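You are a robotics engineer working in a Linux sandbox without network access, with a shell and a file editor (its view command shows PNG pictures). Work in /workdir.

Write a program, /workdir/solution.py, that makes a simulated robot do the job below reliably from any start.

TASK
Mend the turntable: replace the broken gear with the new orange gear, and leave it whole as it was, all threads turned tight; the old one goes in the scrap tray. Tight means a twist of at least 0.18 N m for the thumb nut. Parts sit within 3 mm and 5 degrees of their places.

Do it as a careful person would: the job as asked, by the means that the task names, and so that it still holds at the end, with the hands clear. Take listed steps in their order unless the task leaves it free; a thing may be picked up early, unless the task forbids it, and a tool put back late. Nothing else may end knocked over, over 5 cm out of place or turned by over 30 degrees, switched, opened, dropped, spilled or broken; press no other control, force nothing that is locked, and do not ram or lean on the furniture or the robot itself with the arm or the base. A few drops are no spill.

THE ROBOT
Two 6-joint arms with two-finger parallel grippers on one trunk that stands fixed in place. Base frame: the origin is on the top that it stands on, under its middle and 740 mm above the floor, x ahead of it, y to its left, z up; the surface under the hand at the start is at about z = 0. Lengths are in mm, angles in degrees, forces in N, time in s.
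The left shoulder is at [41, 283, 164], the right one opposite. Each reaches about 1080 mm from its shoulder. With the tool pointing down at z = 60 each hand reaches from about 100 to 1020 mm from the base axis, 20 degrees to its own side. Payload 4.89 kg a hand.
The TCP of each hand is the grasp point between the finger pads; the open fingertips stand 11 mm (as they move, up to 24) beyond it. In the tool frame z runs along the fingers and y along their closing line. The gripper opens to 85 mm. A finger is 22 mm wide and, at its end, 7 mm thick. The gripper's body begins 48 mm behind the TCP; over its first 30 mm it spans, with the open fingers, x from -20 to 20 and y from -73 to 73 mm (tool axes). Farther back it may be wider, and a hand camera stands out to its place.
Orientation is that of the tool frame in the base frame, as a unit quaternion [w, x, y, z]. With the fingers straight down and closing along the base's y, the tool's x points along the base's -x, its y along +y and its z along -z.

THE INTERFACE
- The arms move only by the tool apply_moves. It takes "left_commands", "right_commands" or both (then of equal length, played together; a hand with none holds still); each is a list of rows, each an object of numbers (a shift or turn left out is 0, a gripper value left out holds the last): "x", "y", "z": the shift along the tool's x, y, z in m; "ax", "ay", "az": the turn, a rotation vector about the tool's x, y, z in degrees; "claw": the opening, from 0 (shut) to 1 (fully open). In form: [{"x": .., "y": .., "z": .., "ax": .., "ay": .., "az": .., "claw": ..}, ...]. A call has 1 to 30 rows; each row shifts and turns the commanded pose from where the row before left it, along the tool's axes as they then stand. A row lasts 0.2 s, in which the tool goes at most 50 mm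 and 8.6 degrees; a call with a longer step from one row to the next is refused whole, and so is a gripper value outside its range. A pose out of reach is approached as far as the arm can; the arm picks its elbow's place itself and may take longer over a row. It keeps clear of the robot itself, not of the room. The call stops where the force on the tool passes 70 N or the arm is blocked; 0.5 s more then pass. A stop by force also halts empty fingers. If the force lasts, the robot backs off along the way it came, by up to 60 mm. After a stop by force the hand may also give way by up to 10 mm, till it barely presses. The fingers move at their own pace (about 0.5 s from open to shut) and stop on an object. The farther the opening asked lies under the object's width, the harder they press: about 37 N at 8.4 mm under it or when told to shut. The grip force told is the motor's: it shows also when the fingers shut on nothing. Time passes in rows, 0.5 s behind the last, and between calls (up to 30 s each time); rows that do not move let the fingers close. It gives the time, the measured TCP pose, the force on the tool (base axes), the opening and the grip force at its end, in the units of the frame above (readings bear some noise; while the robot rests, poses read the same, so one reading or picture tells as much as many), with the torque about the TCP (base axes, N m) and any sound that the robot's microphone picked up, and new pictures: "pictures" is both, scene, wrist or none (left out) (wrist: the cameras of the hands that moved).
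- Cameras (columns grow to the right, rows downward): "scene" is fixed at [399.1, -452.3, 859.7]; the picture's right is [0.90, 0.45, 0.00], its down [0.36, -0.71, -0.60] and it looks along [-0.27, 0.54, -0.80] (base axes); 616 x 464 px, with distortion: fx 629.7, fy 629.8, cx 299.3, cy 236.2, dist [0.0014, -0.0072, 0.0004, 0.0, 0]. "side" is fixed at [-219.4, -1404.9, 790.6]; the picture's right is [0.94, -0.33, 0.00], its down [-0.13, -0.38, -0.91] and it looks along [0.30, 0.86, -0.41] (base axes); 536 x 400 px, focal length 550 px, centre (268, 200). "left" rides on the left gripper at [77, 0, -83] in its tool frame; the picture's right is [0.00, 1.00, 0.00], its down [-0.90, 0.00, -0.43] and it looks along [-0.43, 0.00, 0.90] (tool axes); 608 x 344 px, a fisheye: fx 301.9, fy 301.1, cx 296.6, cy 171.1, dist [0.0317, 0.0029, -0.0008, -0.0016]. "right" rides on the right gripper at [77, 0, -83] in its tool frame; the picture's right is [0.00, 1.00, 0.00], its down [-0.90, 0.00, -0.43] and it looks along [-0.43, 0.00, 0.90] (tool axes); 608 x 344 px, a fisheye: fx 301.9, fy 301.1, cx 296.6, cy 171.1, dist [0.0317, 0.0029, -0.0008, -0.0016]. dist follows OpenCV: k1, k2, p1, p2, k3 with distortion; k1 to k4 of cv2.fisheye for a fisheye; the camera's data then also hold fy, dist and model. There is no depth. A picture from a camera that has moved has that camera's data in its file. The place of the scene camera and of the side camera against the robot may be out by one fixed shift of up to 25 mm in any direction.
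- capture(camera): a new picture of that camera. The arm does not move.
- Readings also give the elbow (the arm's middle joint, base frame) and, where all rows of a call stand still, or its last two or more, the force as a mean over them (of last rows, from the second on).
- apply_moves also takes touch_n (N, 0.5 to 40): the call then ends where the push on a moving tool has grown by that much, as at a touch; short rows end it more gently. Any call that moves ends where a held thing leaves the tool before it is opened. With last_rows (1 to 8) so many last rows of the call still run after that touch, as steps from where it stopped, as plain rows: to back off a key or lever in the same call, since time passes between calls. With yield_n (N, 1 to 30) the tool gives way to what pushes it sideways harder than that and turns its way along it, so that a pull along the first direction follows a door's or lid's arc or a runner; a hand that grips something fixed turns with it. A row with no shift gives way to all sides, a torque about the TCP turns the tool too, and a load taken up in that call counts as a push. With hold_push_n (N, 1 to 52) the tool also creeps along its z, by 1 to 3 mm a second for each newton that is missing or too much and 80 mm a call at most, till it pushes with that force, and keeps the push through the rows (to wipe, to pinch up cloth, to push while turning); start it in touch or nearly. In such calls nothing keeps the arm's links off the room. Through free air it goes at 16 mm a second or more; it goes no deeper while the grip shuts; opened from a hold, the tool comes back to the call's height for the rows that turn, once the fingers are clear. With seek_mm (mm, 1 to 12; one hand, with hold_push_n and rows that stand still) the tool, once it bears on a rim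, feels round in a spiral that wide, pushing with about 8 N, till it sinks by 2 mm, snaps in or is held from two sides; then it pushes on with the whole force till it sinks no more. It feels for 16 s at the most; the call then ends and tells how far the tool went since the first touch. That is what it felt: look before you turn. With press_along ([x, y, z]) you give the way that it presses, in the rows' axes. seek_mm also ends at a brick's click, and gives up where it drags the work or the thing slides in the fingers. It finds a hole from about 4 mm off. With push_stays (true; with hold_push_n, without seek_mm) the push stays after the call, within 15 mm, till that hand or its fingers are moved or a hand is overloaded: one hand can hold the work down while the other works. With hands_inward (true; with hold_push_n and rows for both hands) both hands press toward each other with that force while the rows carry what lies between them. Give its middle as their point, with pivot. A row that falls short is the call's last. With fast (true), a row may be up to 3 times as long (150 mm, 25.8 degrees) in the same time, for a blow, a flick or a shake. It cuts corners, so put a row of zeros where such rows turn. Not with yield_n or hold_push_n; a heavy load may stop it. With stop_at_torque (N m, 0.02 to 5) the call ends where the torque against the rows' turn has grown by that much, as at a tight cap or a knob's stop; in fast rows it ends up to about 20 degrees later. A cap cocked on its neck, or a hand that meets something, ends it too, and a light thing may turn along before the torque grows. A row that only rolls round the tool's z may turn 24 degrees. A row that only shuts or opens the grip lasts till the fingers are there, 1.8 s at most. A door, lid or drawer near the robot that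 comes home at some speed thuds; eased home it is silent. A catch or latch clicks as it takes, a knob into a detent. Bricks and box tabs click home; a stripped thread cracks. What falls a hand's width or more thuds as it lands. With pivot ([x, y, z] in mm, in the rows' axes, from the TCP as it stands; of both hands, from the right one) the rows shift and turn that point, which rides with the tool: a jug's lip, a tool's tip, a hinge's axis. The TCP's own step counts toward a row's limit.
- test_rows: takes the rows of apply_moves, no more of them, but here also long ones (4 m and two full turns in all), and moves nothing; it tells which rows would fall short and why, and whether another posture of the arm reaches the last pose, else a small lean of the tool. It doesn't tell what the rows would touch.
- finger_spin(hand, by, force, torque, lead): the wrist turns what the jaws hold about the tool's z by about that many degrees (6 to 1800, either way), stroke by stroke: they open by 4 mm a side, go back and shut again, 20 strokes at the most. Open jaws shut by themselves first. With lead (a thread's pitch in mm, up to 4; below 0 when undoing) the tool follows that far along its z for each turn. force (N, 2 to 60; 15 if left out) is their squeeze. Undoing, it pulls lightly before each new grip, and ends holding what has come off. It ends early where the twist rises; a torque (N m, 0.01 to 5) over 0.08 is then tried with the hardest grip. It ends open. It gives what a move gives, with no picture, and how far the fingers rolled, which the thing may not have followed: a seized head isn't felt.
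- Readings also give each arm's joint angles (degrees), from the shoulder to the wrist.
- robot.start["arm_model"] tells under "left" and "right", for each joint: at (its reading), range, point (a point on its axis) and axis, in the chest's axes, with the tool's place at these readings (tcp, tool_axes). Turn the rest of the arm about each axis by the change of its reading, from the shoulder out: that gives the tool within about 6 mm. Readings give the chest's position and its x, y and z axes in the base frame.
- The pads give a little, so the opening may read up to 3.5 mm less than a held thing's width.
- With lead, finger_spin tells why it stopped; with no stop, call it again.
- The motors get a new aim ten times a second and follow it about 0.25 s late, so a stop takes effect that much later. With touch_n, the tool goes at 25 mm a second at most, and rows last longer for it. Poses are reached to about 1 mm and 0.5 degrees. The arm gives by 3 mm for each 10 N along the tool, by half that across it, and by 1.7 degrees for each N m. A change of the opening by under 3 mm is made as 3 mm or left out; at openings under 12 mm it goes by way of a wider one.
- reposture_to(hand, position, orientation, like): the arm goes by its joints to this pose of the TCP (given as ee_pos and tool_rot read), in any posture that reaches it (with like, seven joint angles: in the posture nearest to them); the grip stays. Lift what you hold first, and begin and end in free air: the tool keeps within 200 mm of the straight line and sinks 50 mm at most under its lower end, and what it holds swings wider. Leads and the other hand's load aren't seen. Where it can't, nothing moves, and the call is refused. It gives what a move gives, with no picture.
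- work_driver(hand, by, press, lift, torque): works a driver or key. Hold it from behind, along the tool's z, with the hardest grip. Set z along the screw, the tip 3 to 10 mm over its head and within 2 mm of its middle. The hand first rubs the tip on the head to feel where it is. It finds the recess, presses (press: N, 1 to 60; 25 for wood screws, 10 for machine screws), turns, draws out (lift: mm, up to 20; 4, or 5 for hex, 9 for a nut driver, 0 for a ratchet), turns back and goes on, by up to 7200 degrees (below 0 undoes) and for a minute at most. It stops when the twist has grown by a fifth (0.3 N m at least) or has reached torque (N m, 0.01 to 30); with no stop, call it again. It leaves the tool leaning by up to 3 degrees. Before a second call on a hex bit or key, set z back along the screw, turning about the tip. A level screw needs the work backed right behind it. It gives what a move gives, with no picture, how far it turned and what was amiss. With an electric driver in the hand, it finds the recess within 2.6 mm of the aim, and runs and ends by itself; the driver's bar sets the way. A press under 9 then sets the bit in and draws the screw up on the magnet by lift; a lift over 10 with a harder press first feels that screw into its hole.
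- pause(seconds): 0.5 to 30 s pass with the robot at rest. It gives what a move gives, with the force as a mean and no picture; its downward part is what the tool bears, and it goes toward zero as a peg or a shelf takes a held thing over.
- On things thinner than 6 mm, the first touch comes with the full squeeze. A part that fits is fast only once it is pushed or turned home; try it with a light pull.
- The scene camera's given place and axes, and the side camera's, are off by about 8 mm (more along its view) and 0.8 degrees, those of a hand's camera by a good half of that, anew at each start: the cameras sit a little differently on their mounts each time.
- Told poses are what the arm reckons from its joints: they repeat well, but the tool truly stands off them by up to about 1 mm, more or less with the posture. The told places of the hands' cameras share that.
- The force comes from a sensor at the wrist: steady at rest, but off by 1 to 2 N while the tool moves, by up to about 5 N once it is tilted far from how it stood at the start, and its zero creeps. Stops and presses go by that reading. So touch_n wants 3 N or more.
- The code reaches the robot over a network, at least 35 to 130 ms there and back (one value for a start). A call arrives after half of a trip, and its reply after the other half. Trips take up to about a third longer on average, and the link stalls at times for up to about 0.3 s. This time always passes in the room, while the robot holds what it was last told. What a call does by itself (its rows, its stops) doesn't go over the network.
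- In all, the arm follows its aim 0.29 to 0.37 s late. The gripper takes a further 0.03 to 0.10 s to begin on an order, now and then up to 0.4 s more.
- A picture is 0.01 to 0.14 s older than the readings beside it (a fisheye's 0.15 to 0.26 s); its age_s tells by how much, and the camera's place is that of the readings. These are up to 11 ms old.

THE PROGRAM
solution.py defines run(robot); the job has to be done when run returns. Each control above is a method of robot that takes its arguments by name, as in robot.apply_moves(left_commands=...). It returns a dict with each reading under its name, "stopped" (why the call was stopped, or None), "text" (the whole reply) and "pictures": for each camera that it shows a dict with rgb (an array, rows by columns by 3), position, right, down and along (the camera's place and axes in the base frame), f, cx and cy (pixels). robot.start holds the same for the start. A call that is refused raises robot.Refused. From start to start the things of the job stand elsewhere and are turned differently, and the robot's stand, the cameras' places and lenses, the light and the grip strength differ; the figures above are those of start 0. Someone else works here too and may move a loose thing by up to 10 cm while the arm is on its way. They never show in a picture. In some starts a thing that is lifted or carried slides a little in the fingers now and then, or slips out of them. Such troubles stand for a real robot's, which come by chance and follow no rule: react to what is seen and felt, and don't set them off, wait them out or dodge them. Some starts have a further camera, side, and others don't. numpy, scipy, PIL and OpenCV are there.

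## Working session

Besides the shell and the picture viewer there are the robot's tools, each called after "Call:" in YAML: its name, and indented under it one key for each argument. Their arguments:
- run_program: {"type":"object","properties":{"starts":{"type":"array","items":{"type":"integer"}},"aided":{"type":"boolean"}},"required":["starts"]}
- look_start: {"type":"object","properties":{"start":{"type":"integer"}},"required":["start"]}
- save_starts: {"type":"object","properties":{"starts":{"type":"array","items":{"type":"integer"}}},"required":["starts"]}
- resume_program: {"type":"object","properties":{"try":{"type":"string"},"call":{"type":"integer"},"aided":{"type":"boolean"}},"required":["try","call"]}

Start 0 reads:
time: 0.0
left_ee_pos: [514.0, 223.0, 285.3]
left_tool_rot: [-0.001, 0.001, 1.0, 0.001]
left_ft_force: [0.0, 0.0, 0.0]
left_moment: [0.0, 0.0, 0.0]
left_grip_width: 85.2
left_grasp_force: 0.1
left_joint angles: [7.8, -1.4, 0.0, 100.4, 98.8, 90.1, 7.7]
left_elbow: [49.1, 414.0, 589.1]
right_ee_pos: [507.2, -237.9, 260.1]
right_tool_rot: [-0.001, 0.0, 1.0, -0.001]
right_ft_force: [0.0, 0.0, 0.0]
right_moment: [0.0, 0.0, 0.0]
right_grip_width: 85.2
right_grasp_force: 0.2
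right_joint angles: [6.1, -2.4, 0.0, 105.2, 102.6, 90.0, 6.0]
right_elbow: [41.2, -414.9, 589.0]
chest position: [0.2, 0.1, 164.1]
chest axes: [[1.0, -0.0002, 0.0], [0.0002, 1.0, 0.0], [0.0, 0.0, 1.0]]
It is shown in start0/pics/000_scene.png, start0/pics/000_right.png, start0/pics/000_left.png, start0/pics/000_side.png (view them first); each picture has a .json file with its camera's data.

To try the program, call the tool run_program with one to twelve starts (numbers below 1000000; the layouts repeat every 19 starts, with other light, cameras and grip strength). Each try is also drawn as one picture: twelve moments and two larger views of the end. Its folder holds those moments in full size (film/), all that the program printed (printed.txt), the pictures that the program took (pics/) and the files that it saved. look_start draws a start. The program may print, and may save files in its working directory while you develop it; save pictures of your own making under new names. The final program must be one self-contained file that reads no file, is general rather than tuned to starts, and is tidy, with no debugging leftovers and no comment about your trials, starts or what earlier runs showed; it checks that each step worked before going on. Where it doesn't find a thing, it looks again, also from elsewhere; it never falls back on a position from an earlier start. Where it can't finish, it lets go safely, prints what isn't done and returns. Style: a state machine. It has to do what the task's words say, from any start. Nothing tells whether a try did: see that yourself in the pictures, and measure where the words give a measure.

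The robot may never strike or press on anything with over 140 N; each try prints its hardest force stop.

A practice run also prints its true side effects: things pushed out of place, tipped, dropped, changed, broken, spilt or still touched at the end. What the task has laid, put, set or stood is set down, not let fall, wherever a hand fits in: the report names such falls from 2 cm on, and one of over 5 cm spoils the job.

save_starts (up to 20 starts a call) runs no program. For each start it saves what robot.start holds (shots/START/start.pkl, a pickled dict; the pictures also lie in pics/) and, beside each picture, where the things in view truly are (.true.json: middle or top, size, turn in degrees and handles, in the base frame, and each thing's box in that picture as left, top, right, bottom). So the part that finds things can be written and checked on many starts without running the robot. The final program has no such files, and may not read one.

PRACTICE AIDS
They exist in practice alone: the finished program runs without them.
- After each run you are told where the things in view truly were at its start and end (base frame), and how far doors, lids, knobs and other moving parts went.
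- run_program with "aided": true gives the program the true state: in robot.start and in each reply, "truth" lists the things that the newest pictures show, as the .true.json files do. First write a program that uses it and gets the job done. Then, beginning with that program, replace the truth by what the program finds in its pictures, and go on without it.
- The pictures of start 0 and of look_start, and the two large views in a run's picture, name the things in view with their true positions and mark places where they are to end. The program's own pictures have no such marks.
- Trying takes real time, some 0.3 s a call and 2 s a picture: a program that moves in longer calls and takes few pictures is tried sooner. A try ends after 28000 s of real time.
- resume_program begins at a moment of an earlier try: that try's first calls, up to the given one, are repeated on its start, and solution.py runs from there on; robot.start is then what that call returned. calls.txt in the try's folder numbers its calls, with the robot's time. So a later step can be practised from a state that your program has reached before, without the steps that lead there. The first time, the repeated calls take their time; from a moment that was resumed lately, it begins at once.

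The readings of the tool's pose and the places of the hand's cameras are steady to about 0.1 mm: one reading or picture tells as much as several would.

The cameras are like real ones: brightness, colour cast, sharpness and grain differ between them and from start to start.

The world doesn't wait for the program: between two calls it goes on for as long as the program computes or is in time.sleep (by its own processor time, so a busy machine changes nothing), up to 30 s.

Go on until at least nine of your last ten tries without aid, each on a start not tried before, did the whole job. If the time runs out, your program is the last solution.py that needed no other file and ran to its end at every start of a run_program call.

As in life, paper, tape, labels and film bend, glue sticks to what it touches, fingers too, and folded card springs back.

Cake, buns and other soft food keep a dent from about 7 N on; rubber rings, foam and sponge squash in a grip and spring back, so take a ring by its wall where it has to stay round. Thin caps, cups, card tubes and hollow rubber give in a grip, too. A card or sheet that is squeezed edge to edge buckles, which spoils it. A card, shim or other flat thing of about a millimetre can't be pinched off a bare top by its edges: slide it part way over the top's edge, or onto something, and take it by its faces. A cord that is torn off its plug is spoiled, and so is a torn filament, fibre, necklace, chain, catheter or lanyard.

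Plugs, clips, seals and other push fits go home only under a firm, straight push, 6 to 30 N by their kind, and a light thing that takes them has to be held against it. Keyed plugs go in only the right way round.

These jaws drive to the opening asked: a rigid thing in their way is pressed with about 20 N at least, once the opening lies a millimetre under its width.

```bash
cd /workdir; ls -laR . | head -50; nproc; free -g; python3 -c "import cv2, numpy, scipy; print(cv2.__version__, numpy.__version__, scipy.__version__)"; for f in start0/pics/*.json; do echo $f; cat $f; echo; done
```

```text
.:
total 16
drwxr-xr-x  4 agent agent 4096 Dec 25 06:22 .
drwxr-xr-x 22 root  root  4096 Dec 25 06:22 ..
drwxr-xr-x  2 agent agent 4096 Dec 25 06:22 pics
drwxr-xr-x  3 agent agent 4096 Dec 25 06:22 start0

./pics:
total 8
drwxr-xr-x 2 agent agent 4096 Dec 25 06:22 .
drwxr-xr-x 4 agent agent 4096 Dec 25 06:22 ..

./start0:
total 12
drwxr-xr-x 3 agent agent 4096 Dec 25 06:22 .
drwxr-xr-x 4 agent agent 4096 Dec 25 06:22 ..
drwxr-xr-x 2 agent agent 4096 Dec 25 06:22 pics

./start0/pics:
total 1280
drwxr-xr-x 2 agent agent   4096 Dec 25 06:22 .
drwxr-xr-x 3 agent agent   4096 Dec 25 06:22 ..
-rw-r--r-- 1 agent agent    269 Jan  1  1970 000_left.json
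-rw-r--r-- 1 agent agent 285339 Jan  1  1970 000_left.png
-rw-r--r-- 1 agent agent    270 Jan  1  1970 000_right.json
-rw-r--r-- 1 agent agent 285710 Jan  1  1970 000_right.png
-rw-r--r-- 1 agent agent    268 Jan  1  1970 000_scene.json
-rw-r--r-- 1 agent agent 425995 Jan  1  1970 000_scene.png
-rw-r--r-- 1 agent agent    198 Jan  1  1970 000_side.json
-rw-r--r-- 1 agent agent 282347 Jan  1  1970 000_side.png
2
               total        used        free      shared  buff/cache   available
Mem:               3           0           3           0           0           3
Swap:              0           0           0
4.12.0 2.3.5 1.16.1
start0/pics/000_left.json
{"position": [437.8, 223.1, 368.7], "right": [0.0014, 1.0, 0.0017], "down": [0.9032, -0.0021, 0.4293], "along": [0.4293, 0.0009, -0.9032], "f": 301.9, "cx": 296.6, "cy": 171.1, "fy": 301.1, "dist": [0.0317, 0.0029, -0.0008, -0.0016], "model": "fisheye", "age_s": 0.218}
start0/pics/000_right.json
{"position": [431.1, -239.0, 344.6], "right": [-0.0012, 1.0, -0.0009], "down": [0.903, 0.0015, 0.4296], "along": [0.4296, -0.0003, -0.903], "f": 301.9, "cx": 296.6, "cy": 171.1, "fy": 301.1, "dist": [0.0317, 0.0029, -0.0008, -0.0016], "model": "fisheye", "age_s": 0.232}
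start0/pics/000_scene.json
{"position": [399.1, -452.3, 859.7], "right": [0.8956, 0.445, 0.0], "down": [0.3551, -0.7147, -0.6027], "along": [-0.2682, 0.5397, -0.798], "f": 629.7, "cx": 299.3, "cy": 236.2, "fy": 629.8, "dist": [0.0014, -0.0072, 0.0004, 0.0, 0], "model": "radial", "age_s": 0.041}
start0/pics/000_side.json
{"position": [-219.4, -1404.9, 790.6], "right": [0.9436, -0.3311, 0.0], "down": [-0.1345, -0.3832, -0.9138], "along": [0.3026, 0.8623, -0.4061], "f": 549.5, "cx": 268.0, "cy": 200.0, "age_s": 0.016}
```

View /workdir/start0/pics/000_scene.png

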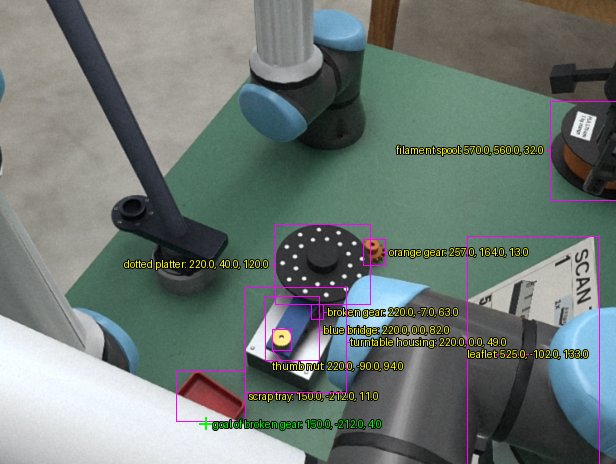

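View /workdir/start0/pics/000_right.png

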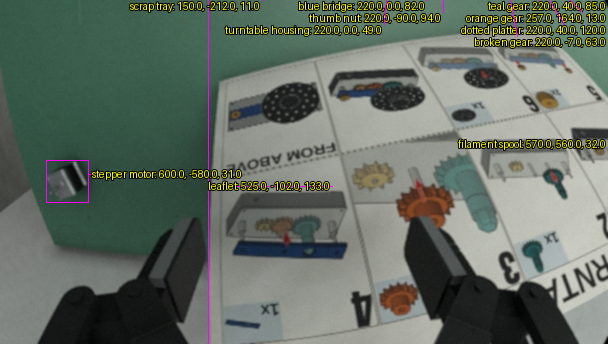

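View /workdir/start0/pics/000_left.png

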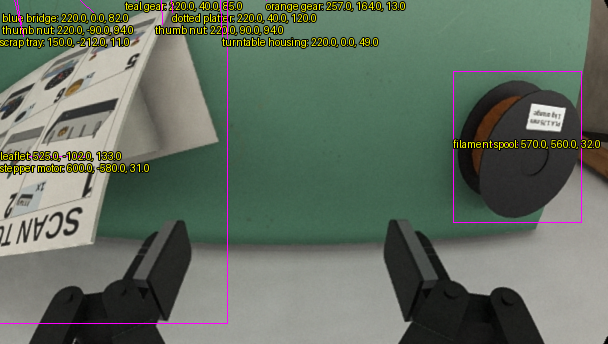

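View /workdir/start0/pics/000_side.png

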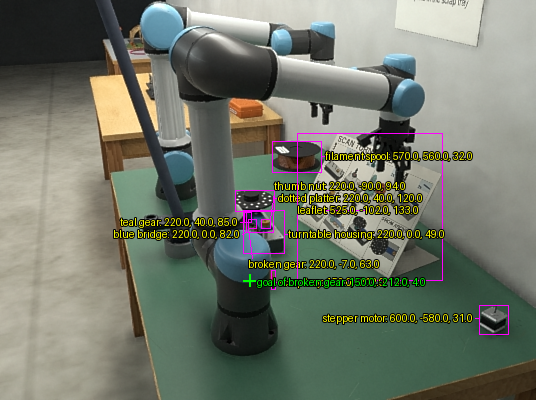

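Call:
save_starts:
  starts: [0,1,2,3,4,5,6,7,8,9,10,11,12,13,14,15,16,17,18]

```text
shots/0: start.pkl, pics/000_scene.true.json, pics/000_right.true.json, pics/000_left.true.json, pics/000_side.true.json
shots/1: start.pkl, pics/000_scene.true.json, pics/000_right.true.json, pics/000_left.true.json, pics/000_side.true.json
shots/2: start.pkl, pics/000_scene.true.json, pics/000_right.true.json, pics/000_left.true.json, pics/000_side.true.json
shots/3: start.pkl, pics/000_scene.true.json, pics/000_right.true.json, pics/000_left.true.json, pics/000_side.true.json
shots/4: start.pkl, pics/000_scene.true.json, pics/000_right.true.json, pics/000_left.true.json, pics/000_side.true.json
shots/5: start.pkl, pics/000_scene.true.json, pics/000_right.true.json, pics/000_left.true.json, pics/000_side.true.json
shots/6: start.pkl, pics/000_scene.true.json, pics/000_right.true.json, pics/000_left.true.json, pics/000_side.true.json
shots/7: start.pkl, pics/000_scene.true.json, pics/000_right.true.json, pics/000_left.true.json, pics/000_side.true.json
shots/8: start.pkl, pics/000_scene.true.json, pics/000_right.true.json, pics/000_left.true.json, pics/000_side.true.json
shots/9: start.pkl, pics/000_scene.true.json, pics/000_right.true.json, pics/000_left.true.json, pics/000_side.true.json
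shots/10: start.pkl, pics/000_scene.true.json, pics/000_right.true.json, pics/000_left.true.json, pics/000_side.true.json
shots/11: start.pkl, pics/000_scene.true.json, pics/000_right.true.json, pics/000_left.true.json, pics/000_side.true.json
shots/12: start.pkl, pics/000_scene.true.json, pics/000_right.true.json, pics/000_left.true.json, pics/000_side.true.json
shots/13: start.pkl, pics/000_scene.true.json, pics/000_right.true.json, pics/000_left.true.json, pics/000_side.true.json
shots/14: start.pkl, pics/000_scene.true.json, pics/000_right.true.json, pics/000_left.true.json, pics/000_side.true.json
shots/15: start.pkl, pics/000_scene.true.json, pics/000_right.true.json, pics/000_left.true.json, pics/000_side.true.json
shots/16: start.pkl, pics/000_scene.true.json, pics/000_right.true.json, pics/000_left.true.json, pics/000_side.true.json
shots/17: start.pkl, pics/000_scene.true.json, pics/000_right.true.json, pics/000_left.true.json, pics/000_side.true.json
shots/18: start.pkl, pics/000_scene.true.json, pics/000_right.true.json, pics/000_left.true.json, pics/000_side.true.json
```

```bash
cd /workdir; ls shots/0 shots/0/pics; cat shots/0/pics/000_scene.true.json; echo; cat shots/0/pics/000_side.true.json; echo; python3 -c "
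import pickle
d=pickle.load(open('shots/0/start.pkl','rb'))
for k,v in d.items():
    if k=='pictures':
        for c,p in v.items():
            print(c,{a:(b if a!='rgb' else b.shape) for a,b in p.items()})
    else: print(k,':',v)
"
```

```text
shots/0:
pics
start.pkl

shots/0/pics:
000_left.json
000_left.png
000_left.true.json
000_right.json
000_right.png
000_right.true.json
000_scene.json
000_scene.png
000_scene.true.json
000_side.json
000_side.png
000_side.true.json
{"time_s": 0.0, "things": [{"name": "teal gear", "centre": [220.0, 40.0, 85.0], "size": [55.0, 56.0, 70.0], "yaw": -90.0, "tilt": 0, "foot_top_z": [50.0, 120.0]}, {"name": "orange gear", "centre": [257.0, 164.0, 13.0], "size": [47.0, 46.0, 26.0], "yaw": -169.0, "tilt": 0, "foot_top_z": [0.0, 26.0], "box": [363, 239, 385, 265]}, {"name": "blue bridge", "centre": [220.0, 0.0, 82.0], "size": [208.0, 36.0, 9.0], "yaw": -90.0, "tilt": 0, "foot_top_z": [77.0, 86.0], "box": [265, 296, 319, 360]}, {"name": "dotted platter", "centre": [220.0, 40.0, 120.0], "size": [136.0, 136.0, 25.0], "yaw": -90.0, "tilt": 0, "foot_top_z": [107.0, 132.0], "box": [275, 224, 370, 304]}, {"name": "thumb nut", "centre": [220.0, 90.0, 94.0], "size": [26.0, 26.0, 16.0], "yaw": -90.0, "tilt": 0, "foot_top_z": [86.0, 102.0]}, {"name": "thumb nut", "centre": [220.0, -90.0, 94.0], "size": [26.0, 26.0, 16.0], "yaw": -90.0, "tilt": 0, "foot_top_z": [86.0, 102.0], "box": [272, 329, 291, 350]}, {"name": "broken gear", "centre": [220.0, -7.0, 63.0], "size": [47.0, 46.0, 26.0], "yaw": -90.0, "tilt": 0, "foot_top_z": [50.0, 76.0], "box": [311, 304, 323, 319]}, {"name": "scrap tray", "top": [150.0, -212.0, 4.0], "size": [100.0, 80.0], "yaw": -98.0}, {"name": "leaflet", "centre": [525.0, -102.0, 133.0], "size": [420.0, 193.0, 265.0], "yaw": -77.0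, "tilt": 0, "foot_top_z": [0.0, 265.0], "box": [467, 236, 599, 475]}, {"name": "filament spool", "centre": [570.0, 560.0, 32.0], "size": [196.0, 196.0, 64.0], "yaw": -90.0, "tilt": 0, "foot_top_z": [0.0, 64.0], "box": [550, 101, 617, 200]}, {"name": "stepper motor", "centre": [600.0, -580.0, 31.0], "size": [42.0, 42.0, 61.0], "yaw": -75.0, "tilt": 0, "foot_top_z": [0.0, 61.0]}, {"name": "scrap tray", "centre": [150.0, -212.0, 11.0], "size": [110.0, 90.0, 22.0], "yaw": -98.0, "tilt": 0, "foot_top_z": [0.0, 22.0], "box": [176, 371, 245, 421]}, {"name": "turntable housing", "centre": [220.0, 0.0, 49.0], "size": [215.0, 100.0, 98.0], "yaw": -90.0, "tilt": 0, "foot_top_z": [0.0, 98.0], "box": [245, 287, 346, 392]}]}
{"time_s": 0.0, "things": [{"name": "teal gear", "centre": [220.0, 40.0, 85.0], "size": [55.0, 56.0, 70.0], "yaw": -90.0, "tilt": 0, "foot_top_z": [50.0, 120.0], "box": [244, 212, 251, 222]}, {"name": "orange gear", "centre": [257.0, 164.0, 13.0], "size": [47.0, 46.0, 26.0], "yaw": -169.0, "tilt": 0, "foot_top_z": [0.0, 26.0]}, {"name": "blue bridge", "centre": [220.0, 0.0, 82.0], "size": [208.0, 36.0, 9.0], "yaw": -90.0, "tilt": 0, "foot_top_z": [77.0, 86.0], "box": [246, 210, 273, 232]}, {"name": "dotted platter", "centre": [220.0, 40.0, 120.0], "size": [136.0, 136.0, 25.0], "yaw": -90.0, "tilt": 0, "foot_top_z": [107.0, 132.0], "box": [235, 190, 274, 211]}, {"name": "thumb nut", "centre": [220.0, 90.0, 94.0], "size": [26.0, 26.0, 16.0], "yaw": -90.0, "tilt": 0, "foot_top_z": [86.0, 102.0]}, {"name": "thumb nut", "centre": [220.0, -90.0, 94.0], "size": [26.0, 26.0, 16.0], "yaw": -90.0, "tilt": 0, "foot_top_z": [86.0, 102.0], "box": [261, 219, 270, 228]}, {"name": "broken gear", "centre": [220.0, -7.0, 63.0], "size": [47.0, 46.0, 26.0], "yaw": -90.0, "tilt": 0,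 "foot_top_z": [50.0, 76.0], "box": [248, 219, 256, 228]}, {"name": "scrap tray", "top": [150.0, -212.0, 4.0], "size": [100.0, 80.0], "yaw": -98.0}, {"name": "leaflet", "centre": [525.0, -102.0, 133.0], "size": [420.0, 193.0, 265.0], "yaw": -77.0, "tilt": 0, "foot_top_z": [0.0, 265.0], "box": [297, 133, 442, 280]}, {"name": "filament spool", "centre": [570.0, 560.0, 32.0], "size": [196.0, 196.0, 64.0], "yaw": -90.0, "tilt": 0, "foot_top_z": [0.0, 64.0], "box": [272, 141, 321, 172]}, {"name": "stepper motor", "centre": [600.0, -580.0, 31.0], "size": [42.0, 42.0, 61.0], "yaw": -75.0, "tilt": 0, "foot_top_z": [0.0, 61.0], "box": [479, 305, 508, 334]}, {"name": "scrap tray", "centre": [150.0, -212.0, 11.0], "size": [110.0, 90.0, 22.0], "yaw": -98.0, "tilt": 0, "foot_top_z": [0.0, 22.0], "box": [271, 270, 275, 289]}, {"name": "turntable housing", "centre": [220.0, 0.0, 49.0], "size": [215.0, 100.0, 98.0], "yaw": -90.0, "tilt": 0, "foot_top_z": [0.0, 98.0], "box": [243, 210, 284, 253]}]}
stopped : None
text : time: 0.0
left_ee_pos: [514.0, 223.0, 285.3]
left_tool_rot: [-0.001, 0.001, 1.0, 0.001]
left_ft_force: [0.0, 0.0, 0.0]
left_moment: [0.0, 0.0, 0.0]
left_grip_width: 85.2
left_grasp_force: 0.1
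left_joint angles: [7.8, -1.4, 0.0, 100.4, 98.8, 90.1, 7.7]
left_elbow: [49.1, 414.0, 589.1]
right_ee_pos: [507.2, -237.9, 260.1]
right_tool_rot: [-0.001, 0.0, 1.0, -0.001]
right_ft_force: [0.0, 0.0, 0.0]
right_moment: [0.0, 0.0, 0.0]
right_grip_width: 85.2
right_grasp_force: 0.2
right_joint angles: [6.1, -2.4, 0.0, 105.2, 102.6, 90.0, 6.0]
right_elbow: [41.2, -414.9, 589.0]
chest position: [0.2, 0.1, 164.1]
chest axes: [[1.0, -0.0002, 0.0], [0.0002, 1.0, 0.0], [0.0, 0.0, 1.0]]
time : 0.0
left_ee_pos : [514.0, 223.0, 285.3]
left_tool_rot : [-0.001, 0.001, 1.0, 0.001]
left_ft_force : [0.0, 0.0, 0.0]
left_moment : [0.0, 0.0, 0.0]
left_grip_width : 85.2
left_grasp_force : 0.1
left_joint angles : [7.8, -1.4, 0.0, 100.4, 98.8, 90.1, 7.7]
left_elbow : [49.1, 414.0, 589.1]
right_ee_pos : [507.2, -237.9, 260.1]
right_tool_rot : [-0.001, 0.0, 1.0, -0.001]
right_ft_force : [0.0, 0.0, 0.0]
right_moment : [0.0, 0.0, 0.0]
right_grip_width : 85.2
right_grasp_force : 0.2
right_joint angles : [6.1, -2.4, 0.0, 105.2, 102.6, 90.0, 6.0]
right_elbow : [41.2, -414.9, 589.0]
chest position : [0.2, 0.1, 164.1]
chest axes : [[1.0, -0.0002, 0.0], [0.0002, 1.0, 0.0], [0.0, 0.0, 1.0]]
scene {'position': array([ 399.1, -452.3,  859.7]), 'right': array([0.8956, 0.445 , 0.    ]), 'down': array([ 0.3551, -0.7147, -0.6027]), 'along': array([-0.2682,  0.5397, -0.798 ]), 'f': 629.7, 'cx': 299.3, 'cy': 236.2, 'fy': 629.8, 'dist': array([ 0.0014, -0.0072,  0.0004,  0.    ,  0.    ]), 'model': 'radial', 'age_s': 0.041, 'rgb': (464, 616, 3)}
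right {'position': array([ 431.1, -239. ,  344.6]), 'right': array([-1.2e-03,  1.0e+00, -9.0e-04]), 'down': array([0.903 , 0.0015, 0.4296]), 'along': array([ 4.296e-01, -3.000e-04, -9.030e-01]), 'f': 301.9, 'cx': 296.6, 'cy': 171.1, 'fy': 301.1, 'dist': array([ 0.0317,  0.0029, -0.0008, -0.0016]), 'model': 'fisheye', 'age_s': 0.232, 'rgb': (344, 608, 3)}
left {'position': array([437.8, 223.1, 368.7]), 'right': array([0.0014, 1.    , 0.0017]), 'down': array([ 0.9032, -0.0021,  0.4293]), 'along': array([ 4.293e-01,  9.000e-04, -9.032e-01]), 'f': 301.9, 'cx': 296.6, 'cy': 171.1, 'fy': 301.1, 'dist': array([ 0.0317,  0.0029, -0.0008, -0.0016]), 'model': 'fisheye', 'age_s': 0.218, 'rgb': (344, 608, 3)}
side {'position': array([ -219.4, -1404.9,   790.6]), 'right': array([ 0.9436, -0.3311,  0.    ]), 'down': array([-0.1345, -0.3832, -0.9138]), 'along': array([ 0.3026,  0.8623, -0.4061]), 'f': 549.5, 'cx': 268.0, 'cy': 200.0, 'age_s': 0.016, 'rgb': (400, 536, 3)}
arm_model : {'left': {'at': [7.77, -1.4, 0.0, 100.35, 98.84, 90.08, 7.66], 'range': [[-170.0, 170.0], [-95.0, 112.0], [0.0, 0.0], [2.0, 164.0], [-66.0, 273.0], [-170.0, 170.0], [-175.0, 175.0]], 'point': [[60.0, 420.0, 0.0], [41.3, 283.3, 0.0], [41.3, 283.3, 0.0], [48.8, 414.5, 424.9], [432.4, 362.1, 363.9], [415.3, 236.3, 363.9], [514.2, 223.0, 263.7]], 'axis': [[0.0, 0.0, -1.0], [0.1351, 0.9908, 0.0], [0.0, 0.0, 0.0], [0.1351, 0.9908, 0.0], [-0.1351, -0.9908, 0.0], [0.9908, -0.1351, -0.002], [0.0018, -0.0017, 1.0]], 'slides': [False, False, False, False, False, False, False], 'tcp': [513.9, 223.2, 121.7], 'tool_axes': [[-1.0, 0.0018, 0.0018], [0.0018, 1.0, 0.0017], [-0.0018, 0.0017, -1.0]]}, 'right': {'at': [6.07, -2.44, 0.0, 105.16, 102.63, 90.04, 6.02], 'range': [[-170.0, 170.0], [-95.0, 112.0], [0.0, 0.0], [2.0, 164.0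], [-66.0, 273.0], [-170.0, 170.0], [-175.0, 175.0]], 'point': [[60.0, -420.0, 0.0], [45.4, -282.8, 0.0], [45.4, -282.8, 0.0], [41.3, -415.0, 424.7], [421.5, -374.5, 338.3], [408.1, -248.2, 338.3], [507.4, -237.7, 238.2]], 'axis': [[0.0, 0.0, 1.0], [-0.1058, 0.9944, 0.0], [0.0, 0.0, 0.0], [-0.1058, 0.9944, 0.0], [0.1058, -0.9944, 0.0], [-0.9944, -0.1058, 0.0016], [-0.0015, -0.0009, -1.0]], 'slides': [False, False, False, False, False, False, False], 'tcp': [507.2, -237.8, 96.1], 'tool_axes': [[-1.0, -0.001, 0.0015], [-0.001, 1.0, -0.0009], [-0.0015, -0.0009, -1.0]]}}
```

```bash
cd /workdir; python3 -c "
import json,pickle
for s in range(19):
    t=json.load(open(f'shots/{s}/pics/000_scene.true.json'))['things']
    d=pickle.load(open(f'shots/{s}/start.pkl','rb'))
    print('==',s,d['left_ee_pos'],d['right_ee_pos'],list(d['pictures']),d['pictures']['scene']['position'],d['pictures']['scene']['rgb'].shape,d['pictures']['left']['rgb'].shape, d['chest position'], d['arm_model']['left']['point'][0])
    for o in t:
        if 'centre' in o: print('   ',o['name'],o['centre'],o['size'],o['yaw'],o['tilt'],'box' in o)
"
python3 -c "
import cv2,numpy as np
ims=[cv2.resize(cv2.imread(f'shots/{s}/pics/000_scene.png'),(616,464)) for s in range(19)]
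ims.append(np.zeros_like(ims[0]))
for k in range(0,20,6):
    g=ims[k:k+6]
    while len(g)<6: g.append(np.zeros_like(ims[0]))
    cv2.imwrite(f'pics/m{k}.png',np.vstack([np.hstack(g[:3]),np.hstack(g[3:])]))
"
```

```text
== 0 [514.0, 223.0, 285.3] [507.2, -237.9, 260.1] ['scene', 'right', 'left', 'side'] [ 399.1 -452.3  859.7] (464, 616, 3) (344, 608, 3) [0.2, 0.1, 164.1] [60.0, 420.0, 0.0]
    teal gear [220.0, 40.0, 85.0] [55.0, 56.0, 70.0] -90.0 0 False
    orange gear [257.0, 164.0, 13.0] [47.0, 46.0, 26.0] -169.0 0 True
    blue bridge [220.0, 0.0, 82.0] [208.0, 36.0, 9.0] -90.0 0 True
    dotted platter [220.0, 40.0, 120.0] [136.0, 136.0, 25.0] -90.0 0 True
    thumb nut [220.0, 90.0, 94.0] [26.0, 26.0, 16.0] -90.0 0 False
    thumb nut [220.0, -90.0, 94.0] [26.0, 26.0, 16.0] -90.0 0 True
    broken gear [220.0, -7.0, 63.0] [47.0, 46.0, 26.0] -90.0 0 True
    leaflet [525.0, -102.0, 133.0] [420.0, 193.0, 265.0] -77.0 0 True
    filament spool [570.0, 560.0, 32.0] [196.0, 196.0, 64.0] -90.0 0 True
    stepper motor [600.0, -580.0, 31.0] [42.0, 42.0, 61.0] -75.0 0 False
    scrap tray [150.0, -212.0, 11.0] [110.0, 90.0, 22.0] -98.0 0 True
    turntable housing [220.0, 0.0, 49.0] [215.0, 100.0, 98.0] -90.0 0 True
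== 1 [500.6, 254.1, 327.7] [548.6, -117.2, 331.9] ['scene', 'right', 'left', 'side'] [  87.2 -623.5  611.7] (464, 616, 3) (344, 608, 3) [-0.0, -0.1, 163.9] [60.0, 420.0, 0.0]
    teal gear [270.0, 90.0, 85.0] [55.0, 56.0, 70.0] -90.0 0 True
    orange gear [167.0, 192.0, 13.0] [47.0, 46.0, 26.0] 16.0 0 True
    blue bridge [270.0, 50.0, 82.0] [208.0, 36.0, 9.0] -90.0 0 True
    dotted platter [270.0, 90.0, 120.0] [136.0, 136.0, 25.0] -90.0 0 True
    thumb nut [270.0, -40.0, 94.0] [26.0, 26.0, 16.0] -90.0 0 True
    broken gear [270.0, 43.0, 63.0] [47.0, 46.0, 26.0] -90.0 0 True
    leaflet [565.0, 105.0, 133.0] [420.0, 193.0, 265.0] -80.0 0 True
    turntable housing [270.0, 50.0, 49.0] [215.0, 100.0, 98.0] -90.0 0 True
    scrap tray [281.0, -199.0, 11.0] [110.0, 90.0, 22.0] -108.0 0 True
== 2 [236.5, 308.1, 284.4] [388.4, 9.0, 362.2] ['scene', 'right', 'left', 'side'] [ 502.1 -596.6  414.7] (464, 616, 3) (344, 608, 3) [0.0, 0.0, 163.9] [60.0, 420.0, 0.0]
    teal gear [220.0, 240.0, 85.0] [55.0, 56.0, 70.0] -90.0 0 True
    orange gear [410.0, 268.0, 13.0] [47.0, 46.0, 26.0] 159.0 0 True
    blue bridge [220.0, 200.0, 82.0] [208.0, 36.0, 9.0] -90.0 0 True
    dotted platter [220.0, 240.0, 120.0] [136.0, 136.0, 25.0] -90.0 0 True
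    thumb nut [220.0, 110.0, 94.0] [26.0, 26.0, 16.0] -90.0 0 True
    broken gear [220.0, 193.0, 63.0] [47.0, 46.0, 26.0] -90.0 0 True
    turntable housing [220.0, 200.0, 49.0] [215.0, 100.0, 98.0] -90.0 0 True
    leaflet [563.0, 110.0, 133.0] [420.0, 193.0, 265.0] -91.0 0 True
    scrap tray [306.0, -93.0, 11.0] [110.0, 90.0, 22.0] -92.0 0 True
== 3 [518.4, 547.4, 329.9] [382.9, 62.8, 318.5] ['scene', 'right', 'left', 'side'] [-280.4 -296.9  692. ] (464, 616, 3) (344, 608, 3) [0.1, 0.1, 163.9] [60.0, 420.0, 0.0]
    teal gear [220.0, 190.0, 85.0] [55.0, 56.0, 70.0] -90.0 0 True
    orange gear [259.0, 347.0, 13.0] [47.0, 46.0, 26.0] -142.0 0 True
    blue bridge [220.0, 150.0, 82.0] [208.0, 36.0, 9.0] -90.0 0 True
    dotted platter [220.0, 190.0, 120.0] [136.0, 136.0, 25.0] -90.0 0 True
    thumb nut [220.0, 240.0, 94.0] [26.0, 26.0, 16.0] -90.0 0 False
    thumb nut [220.0, 60.0, 94.0] [26.0, 26.0, 16.0] -90.0 0 True
    broken gear [220.0, 143.0, 63.0] [47.0, 46.0, 26.0] -90.0 0 True
    leaflet [483.0, 257.0, 133.0] [420.0, 193.0, 265.0] -91.0 0 True
    filament spool [570.0, 710.0, 32.0] [196.0, 196.0, 64.0] -90.0 0 True
    turntable housing [220.0, 150.0, 49.0] [215.0, 100.0, 98.0] -90.0 0 True
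    scrap tray [277.0, -88.0, 11.0] [110.0, 90.0, 22.0] -110.0 0 True
== 4 [499.6, 470.7, 275.6] [560.3, -33.5, 309.5] ['scene', 'right', 'left', 'side'] [-87.1   5.8 808. ] (464, 616, 3) (344, 608, 3) [-0.2, -0.1, 164.1] [60.0, 420.0, 0.0]
    teal gear [270.0, 190.0, 85.0] [55.0, 56.0, 70.0] -90.0 0 False
    orange gear [130.0, 304.0, 13.0] [47.0, 46.0, 26.0] -179.0 0 False
    blue bridge [270.0, 150.0, 82.0] [208.0, 36.0, 9.0] -90.0 0 True
    dotted platter [270.0, 190.0, 120.0] [136.0, 136.0, 25.0] -90.0 0 True
    thumb nut [270.0, 240.0, 94.0] [26.0, 26.0, 16.0] -90.0 0 False
    thumb nut [270.0, 60.0, 94.0] [26.0, 26.0, 16.0] -90.0 0 True
    broken gear [270.0, 143.0, 63.0] [47.0, 46.0, 26.0] -90.0 0 False
    leaflet [522.0, 207.0, 133.0] [420.0, 193.0, 265.0] -91.0 0 True
    filament spool [620.0, 710.0, 32.0] [196.0, 196.0, 64.0] -90.0 0 True
    scrap tray [354.0, -194.0, 11.0] [110.0, 90.0, 22.0] -74.0 0 True
    turntable housing [270.0, 150.0, 49.0] [215.0, 100.0, 98.0] -90.0 0 True
== 5 [542.6, 142.7, 331.5] [508.5, -238.0, 312.4] ['scene', 'right', 'left', 'side'] [ 296.7 -682.3  674.3] (464, 616, 3) (344, 608, 3) [-0.0, 0.0, 164.0] [60.0, 420.0, 0.0]
    teal gear [220.0, 40.0, 85.0] [55.0, 56.0, 70.0] -90.0 0 True
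    orange gear [293.0, 187.0, 13.0] [47.0, 46.0, 26.0] -90.0 0 True
    blue bridge [220.0, 0.0, 82.0] [208.0, 36.0, 9.0] -90.0 0 True
    dotted platter [220.0, 40.0, 120.0] [136.0, 136.0, 25.0] -90.0 0 True
    thumb nut [220.0, -90.0, 94.0] [26.0, 26.0, 16.0] -90.0 0 True
    broken gear [220.0, -7.0, 63.0] [47.0, 46.0, 26.0] -90.0 0 True
    leaflet [496.0, -22.0, 133.0] [420.0, 193.0, 265.0] -76.0 0 True
== 6 [662.8, 303.4, 297.6] [533.0, -174.5, 315.8] ['scene', 'right', 'left', 'side'] [ 549.5 -733.6  310. ] (464, 616, 3) (344, 608, 3) [0.1, -0.0, 164.1] [60.0, 420.0, 0.0]
    teal gear [320.0, 90.0, 85.0] [55.0, 56.0, 70.0] -90.0 0 True
    orange gear [441.0, 109.0, 13.0] [47.0, 46.0, 26.0] 62.0 0 True
    blue bridge [320.0, 50.0, 82.0] [208.0, 36.0, 9.0] -90.0 0 True
    dotted platter [320.0, 90.0, 120.0] [136.0, 136.0, 25.0] -90.0 0 True
    thumb nut [320.0, -40.0, 94.0] [26.0, 26.0, 16.0] -90.0 0 True
    broken gear [320.0, 43.0, 63.0] [47.0, 46.0, 26.0] -90.0 0 True
    leaflet [648.0, 30.0, 133.0] [420.0, 193.0, 265.0] -106.0 0 True
    scrap tray [378.0, -149.0, 11.0] [110.0, 90.0, 22.0] -166.0 0 True
    filament spool [670.0, 610.0, 32.0] [196.0, 196.0, 64.0] -90.0 0 True
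    turntable housing [320.0, 50.0, 49.0] [215.0, 100.0, 98.0] -90.0 0 True
== 7 [457.9, 386.2, 330.0] [559.4, -32.6, 330.3] ['scene', 'right', 'left', 'side'] [-177.2 -207.2  801.3] (464, 616, 3) (344, 608, 3) [-0.0, -0.1, 164.0] [60.0, 420.0, 0.0]
    teal gear [270.0, 190.0, 85.0] [55.0, 56.0, 70.0] -90.0 0 False
    orange gear [315.0, 364.0, 13.0] [47.0, 46.0, 26.0] -131.0 0 True
    blue bridge [270.0, 150.0, 82.0] [208.0, 36.0, 9.0] -90.0 0 True
    dotted platter [270.0, 190.0, 120.0] [136.0, 136.0, 25.0] -90.0 0 True
    thumb nut [270.0, 240.0, 94.0] [26.0, 26.0, 16.0] -90.0 0 False
    thumb nut [270.0, 60.0, 94.0] [26.0, 26.0, 16.0] -90.0 0 True
    broken gear [270.0, 143.0, 63.0] [47.0, 46.0, 26.0] -90.0 0 True
    leaflet [593.0, 205.0, 133.0] [420.0, 193.0, 265.0] -108.0 0 True
    scrap tray [418.0, -167.0, 11.0] [110.0, 90.0, 22.0] -113.0 0 True
    turntable housing [270.0, 150.0, 49.0] [215.0, 100.0, 98.0] -90.0 0 True
== 8 [638.6, 332.0, 313.8] [544.3, -136.1, 300.9] ['scene', 'right', 'left', 'side'] [  52.9 -595.2  586. ] (464, 616, 3) (344, 608, 3) [0.0, -0.0, 163.9] [60.0, 420.0, 0.0]
    teal gear [320.0, 90.0, 85.0] [55.0, 56.0, 70.0] -90.0 0 True
    orange gear [539.0, 299.0, 13.0] [47.0, 46.0, 26.0] -60.0 0 True
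    blue bridge [320.0, 50.0, 82.0] [208.0, 36.0, 9.0] -90.0 0 True
    dotted platter [320.0, 90.0, 120.0] [136.0, 136.0, 25.0] -90.0 0 True
    thumb nut [320.0, 140.0, 94.0] [26.0, 26.0, 16.0] -90.0 0 False
    thumb nut [320.0, -40.0, 94.0] [26.0, 26.0, 16.0] -90.0 0 True
    broken gear [320.0, 43.0, 63.0] [47.0, 46.0, 26.0] -90.0 0 True
    leaflet [674.0, -56.0, 133.0] [420.0, 193.0, 265.0] -92.0 0 True
    scrap tray [366.0, -142.0, 11.0] [110.0, 90.0, 22.0] -62.0 0 True
    filament spool [670.0, 610.0, 32.0] [196.0, 196.0, 64.0] -90.0 0 True
    turntable housing [320.0, 50.0, 49.0] [215.0, 100.0, 98.0] -90.0 0 True
== 9 [613.7, 327.3, 258.1] [523.6, -201.9, 298.1] ['scene', 'right', 'left', 'side'] [ 495.2 -822.7  330. ] (464, 616, 3) (344, 608, 3) [0.0, -0.0, 163.9] [60.0, 420.0, 0.0]
    teal gear [220.0, 90.0, 85.0] [55.0, 56.0, 70.0] -90.0 0 True
    orange gear [272.0, 285.0, 13.0] [47.0, 46.0, 26.0] 53.0 0 True
    blue bridge [220.0, 50.0, 82.0] [208.0, 36.0, 9.0] -90.0 0 True
    dotted platter [220.0, 90.0, 120.0] [136.0, 136.0, 25.0] -90.0 0 True
    thumb nut [220.0, -40.0, 94.0] [26.0, 26.0, 16.0] -90.0 0 True
    broken gear [220.0, 43.0, 63.0] [47.0, 46.0, 26.0] -90.0 0 True
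    leaflet [502.0, 70.0, 133.0] [420.0, 193.0, 265.0] -87.0 0 True
    scrap tray [341.0, -241.0, 11.0] [110.0, 90.0, 22.0] -117.0 0 True
    filament spool [570.0, 610.0, 32.0] [196.0, 196.0, 64.0] -90.0 0 True
    stepper motor [600.0, -530.0, 31.0] [42.0, 42.0, 61.0] -75.0 0 False
== 10 [525.5, 527.1, 286.2] [386.2, 45.9, 350.1] ['scene', 'right', 'left', 'side'] [ 277.8 -484.3  726.2] (464, 616, 3) (344, 608, 3) [0.2, 0.1, 164.2] [60.0, 420.0, 0.0]
    teal gear [320.0, 240.0, 85.0] [55.0, 56.0, 70.0] -90.0 0 True
    orange gear [265.0, 393.0, 13.0] [47.0, 46.0, 26.0] -126.0 0 True
    blue bridge [320.0, 200.0, 82.0] [208.0, 36.0, 9.0] -90.0 0 True
    dotted platter [320.0, 240.0, 120.0] [136.0, 136.0, 25.0] -90.0 0 True
    thumb nut [320.0, 290.0, 94.0] [26.0, 26.0, 16.0] -90.0 0 False
    thumb nut [320.0, 110.0, 94.0] [26.0, 26.0, 16.0] -90.0 0 True
    broken gear [320.0, 193.0, 63.0] [47.0, 46.0, 26.0] -90.0 0 True
    turntable housing [320.0, 200.0, 49.0] [215.0, 100.0, 98.0] -90.0 0 True
    leaflet [583.0, 228.0, 133.0] [420.0, 193.0, 265.0] -71.0 0 True
    filament spool [670.0, 760.0, 32.0] [196.0, 196.0, 64.0] -90.0 0 True
    scrap tray [478.0, -87.0, 11.0] [110.0, 90.0, 22.0] -69.0 0 True
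== 11 [587.7, 432.6, 292.4] [549.9, -110.7, 332.9] ['scene', 'right', 'left', 'side'] [-80.    8.2 813.4] (464, 616, 3) (344, 608, 3) [0.0, -0.1, 163.9] [60.0, 420.0, 0.0]
    teal gear [320.0, 140.0, 85.0] [55.0, 56.0, 70.0] -90.0 0 False
    orange gear [262.0, 266.0, 13.0] [47.0, 46.0, 26.0] 3.0 0 True
    blue bridge [320.0, 100.0, 82.0] [208.0, 36.0, 9.0] -90.0 0 True
    dotted platter [320.0, 140.0, 120.0] [136.0, 136.0, 25.0] -90.0 0 True
    thumb nut [320.0, 190.0, 94.0] [26.0, 26.0, 16.0] -90.0 0 False
    thumb nut [320.0, 10.0, 94.0] [26.0, 26.0, 16.0] -90.0 0 True
    broken gear [320.0, 93.0, 63.0] [47.0, 46.0, 26.0] -90.0 0 True
    leaflet [637.0, -21.0, 133.0] [420.0, 193.0, 265.0] -98.0 0 True
    filament spool [670.0, 660.0, 32.0] [196.0, 196.0, 64.0] -90.0 0 True
    scrap tray [278.0, -107.0, 11.0] [110.0, 90.0, 22.0] -65.0 0 True
    turntable housing [320.0, 100.0, 49.0] [215.0, 100.0, 98.0] -90.0 0 True
== 12 [540.1, 151.9, 294.0] [602.2, -378.9, 345.7] ['scene', 'right', 'left', 'side'] [ 138.  -875.7  383.5] (464, 616, 3) (344, 608, 3) [-0.0, 0.0, 163.9] [60.0, 420.0, 0.0]
    teal gear [320.0, 40.0, 85.0] [55.0, 56.0, 70.0] -90.0 0 True
    orange gear [215.0, 57.0, 13.0] [47.0, 46.0, 26.0] 151.0 0 True
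    blue bridge [320.0, 0.0, 82.0] [208.0, 36.0, 9.0] -90.0 0 True
    dotted platter [320.0, 40.0, 120.0] [136.0, 136.0, 25.0] -90.0 0 True
    thumb nut [320.0, 90.0, 94.0] [26.0, 26.0, 16.0] -90.0 0 False
    thumb nut [320.0, -90.0, 94.0] [26.0, 26.0, 16.0] -90.0 0 True
    broken gear [320.0, -7.0, 63.0] [47.0, 46.0, 26.0] -90.0 0 True
    leaflet [671.0, 24.0, 133.0] [420.0, 193.0, 265.0] -74.0 0 True
    turntable housing [320.0, 0.0, 49.0] [215.0, 100.0, 98.0] -90.0 0 True
    stepper motor [700.0, -580.0, 31.0] [42.0, 42.0, 61.0] -75.0 0 False
    scrap tray [429.0, -271.0, 11.0] [110.0, 90.0, 22.0] -66.0 0 True
== 13 [572.9, 402.2, 309.9] [556.1, -74.9, 352.8] ['scene', 'right', 'left', 'side'] [ 603.2 -555.4  683.3] (464, 616, 3) (344, 608, 3) [0.1, -0.0, 164.0] [60.0, 420.0, 0.0]
    teal gear [320.0, 140.0, 85.0] [55.0, 56.0, 70.0] -90.0 0 True
    orange gear [355.0, 317.0, 13.0] [47.0, 46.0, 26.0] 129.0 0 True
    blue bridge [320.0, 100.0, 82.0] [208.0, 36.0, 9.0] -90.0 0 True
    dotted platter [320.0, 140.0, 120.0] [136.0, 136.0, 25.0] -90.0 0 True
    thumb nut [320.0, 190.0, 94.0] [26.0, 26.0, 16.0] -90.0 0 False
    thumb nut [320.0, 10.0, 94.0] [26.0, 26.0, 16.0] -90.0 0 True
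    broken gear [320.0, 93.0, 63.0] [47.0, 46.0, 26.0] -90.0 0 True
    leaflet [597.0, 10.0, 133.0] [420.0, 193.0, 265.0] -92.0 0 True
    filament spool [670.0, 660.0, 32.0] [196.0, 196.0, 64.0] -90.0 0 True
    turntable housing [320.0, 100.0, 49.0] [215.0, 100.0, 98.0] -90.0 0 True
    scrap tray [314.0, -192.0, 11.0] [110.0, 90.0, 22.0] -56.0 0 True
== 14 [485.3, 382.7, 258.2] [560.7, -24.8, 328.7] ['scene', 'right', 'left', 'side'] [-250.2 -684.9  823.8] (464, 616, 3) (344, 608, 3) [0.0, 0.0, 163.9] [60.0, 420.0, 0.0]
    teal gear [220.0, 140.0, 85.0] [55.0, 56.0, 70.0] -90.0 0 True
    orange gear [253.0, 319.0, 13.0] [47.0, 46.0, 26.0] -49.0 0 True
    blue bridge [220.0, 100.0, 82.0] [208.0, 36.0, 9.0] -90.0 0 True
    dotted platter [220.0, 140.0, 120.0] [136.0, 136.0, 25.0] -90.0 0 True
    thumb nut [220.0, 190.0, 94.0] [26.0, 26.0, 16.0] -90.0 0 False
    thumb nut [220.0, 10.0, 94.0] [26.0, 26.0, 16.0] -90.0 0 False
    broken gear [220.0, 93.0, 63.0] [47.0, 46.0, 26.0] -90.0 0 True
    leaflet [479.0, 51.0, 133.0] [420.0, 193.0, 265.0] -81.0 0 True
    filament spool [570.0, 660.0, 32.0] [196.0, 196.0, 64.0] -90.0 0 True
    scrap tray [269.0, -127.0, 11.0] [110.0, 90.0, 22.0] -87.0 0 True
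== 15 [545.8, 127.8, 307.5] [603.7, -305.8, 339.4] ['scene', 'right', 'left', 'side'] [  -3.9 -657.6  616.5] (464, 616, 3) (344, 608, 3) [0.1, 0.1, 164.1] [60.0, 420.0, 0.0]
    teal gear [320.0, 40.0, 85.0] [55.0, 56.0, 70.0] -90.0 0 True
    orange gear [396.0, 156.0, 13.0] [47.0, 46.0, 26.0] -7.0 0 False
    blue bridge [320.0, 0.0, 82.0] [208.0, 36.0, 9.0] -90.0 0 True
    dotted platter [320.0, 40.0, 120.0] [136.0, 136.0, 25.0] -90.0 0 True
    thumb nut [320.0, 90.0, 94.0] [26.0, 26.0, 16.0] -90.0 0 False
    thumb nut [320.0, -90.0, 94.0] [26.0, 26.0, 16.0] -90.0 0 True
    broken gear [320.0, -7.0, 63.0] [47.0, 46.0, 26.0] -90.0 0 True
    leaflet [628.0, -49.0, 133.0] [420.0, 193.0, 265.0] -96.0 0 True
    scrap tray [431.0, -292.0, 11.0] [110.0, 90.0, 22.0] -69.0 0 True
    turntable housing [320.0, 0.0, 49.0] [215.0, 100.0, 98.0] -90.0 0 True
    stepper motor [700.0, -580.0, 31.0] [42.0, 42.0, 61.0] -75.0 0 False
== 16 [536.4, 166.1, 340.0] [513.7, -343.5, 335.5] ['scene', 'right', 'left', 'side'] [ 332.1 -863.5  361.1] (464, 616, 3) (344, 608, 3) [0.2, 0.1, 164.0] [60.0, 420.0, 0.0]
    teal gear [220.0, 40.0, 85.0] [55.0, 56.0, 70.0] -90.0 0 True
    orange gear [270.0, 208.0, 13.0] [47.0, 46.0, 26.0] -93.0 0 True
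    blue bridge [220.0, 0.0, 82.0] [208.0, 36.0, 9.0] -90.0 0 True
    dotted platter [220.0, 40.0, 120.0] [136.0, 136.0, 25.0] -90.0 0 True
    thumb nut [220.0, -90.0, 94.0] [26.0, 26.0, 16.0] -90.0 0 True
    broken gear [220.0, -7.0, 63.0] [47.0, 46.0, 26.0] -90.0 0 True
    leaflet [484.0, 79.0, 133.0] [420.0, 193.0, 265.0] -81.0 0 True
    scrap tray [305.0, -291.0, 11.0] [110.0, 90.0, 22.0] -110.0 0 True
    stepper motor [600.0, -580.0, 31.0] [42.0, 42.0, 61.0] -75.0 0 False
== 17 [519.1, 357.6, 289.2] [600.8, -139.6, 302.5] ['scene', 'right', 'left', 'side'] [-177.8 -228.7  729.8] (464, 616, 3) (344, 608, 3) [0.0, 0.1, 164.0] [60.0, 420.0, 0.0]
    teal gear [270.0, 90.0, 85.0] [55.0, 56.0, 70.0] -90.0 0 False
    orange gear [391.0, 335.0, 13.0] [47.0, 46.0, 26.0] 26.0 0 True
    blue bridge [270.0, 50.0, 82.0] [208.0, 36.0, 9.0] -90.0 0 True
    dotted platter [270.0, 90.0, 120.0] [136.0, 136.0, 25.0] -90.0 0 True
    thumb nut [270.0, 140.0, 94.0] [26.0, 26.0, 16.0] -90.0 0 False
    thumb nut [270.0, -40.0, 94.0] [26.0, 26.0, 16.0] -90.0 0 True
    broken gear [270.0, 43.0, 63.0] [47.0, 46.0, 26.0] -90.0 0 True
    leaflet [617.0, -19.0, 133.0] [420.0, 193.0, 265.0] -110.0 0 True
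    filament spool [620.0, 610.0, 32.0] [196.0, 196.0, 64.0] -90.0 0 True
    scrap tray [333.0, -195.0, 11.0] [110.0, 90.0, 22.0] -93.0 0 True
== 18 [507.9, 338.8, 365.7] [554.7, -83.7, 363.0] ['scene', 'right', 'left', 'side'] [ 198.4 -760.   325.8] (464, 616, 3) (344, 608, 3) [-0.0, 0.0, 163.8] [60.0, 420.0, 0.0]
    teal gear [320.0, 140.0, 85.0] [55.0, 56.0, 70.0] -90.0 0 True
    orange gear [212.0, 276.0, 13.0] [47.0, 46.0, 26.0] 173.0 0 True
    blue bridge [320.0, 100.0, 82.0] [208.0, 36.0, 9.0] -90.0 0 True
    dotted platter [320.0, 140.0, 120.0] [136.0, 136.0, 25.0] -90.0 0 True
    thumb nut [320.0, 10.0, 94.0] [26.0, 26.0, 16.0] -90.0 0 True
    broken gear [320.0, 93.0, 63.0] [47.0, 46.0, 26.0] -90.0 0 True
    leaflet [558.0, 121.0, 133.0] [420.0, 193.0, 265.0] -78.0 0 True
    scrap tray [451.0, -196.0, 11.0] [110.0, 90.0, 22.0] -54.0 0 True
    turntable housing [320.0, 100.0, 49.0] [215.0, 100.0, 98.0] -90.0 0 True
```

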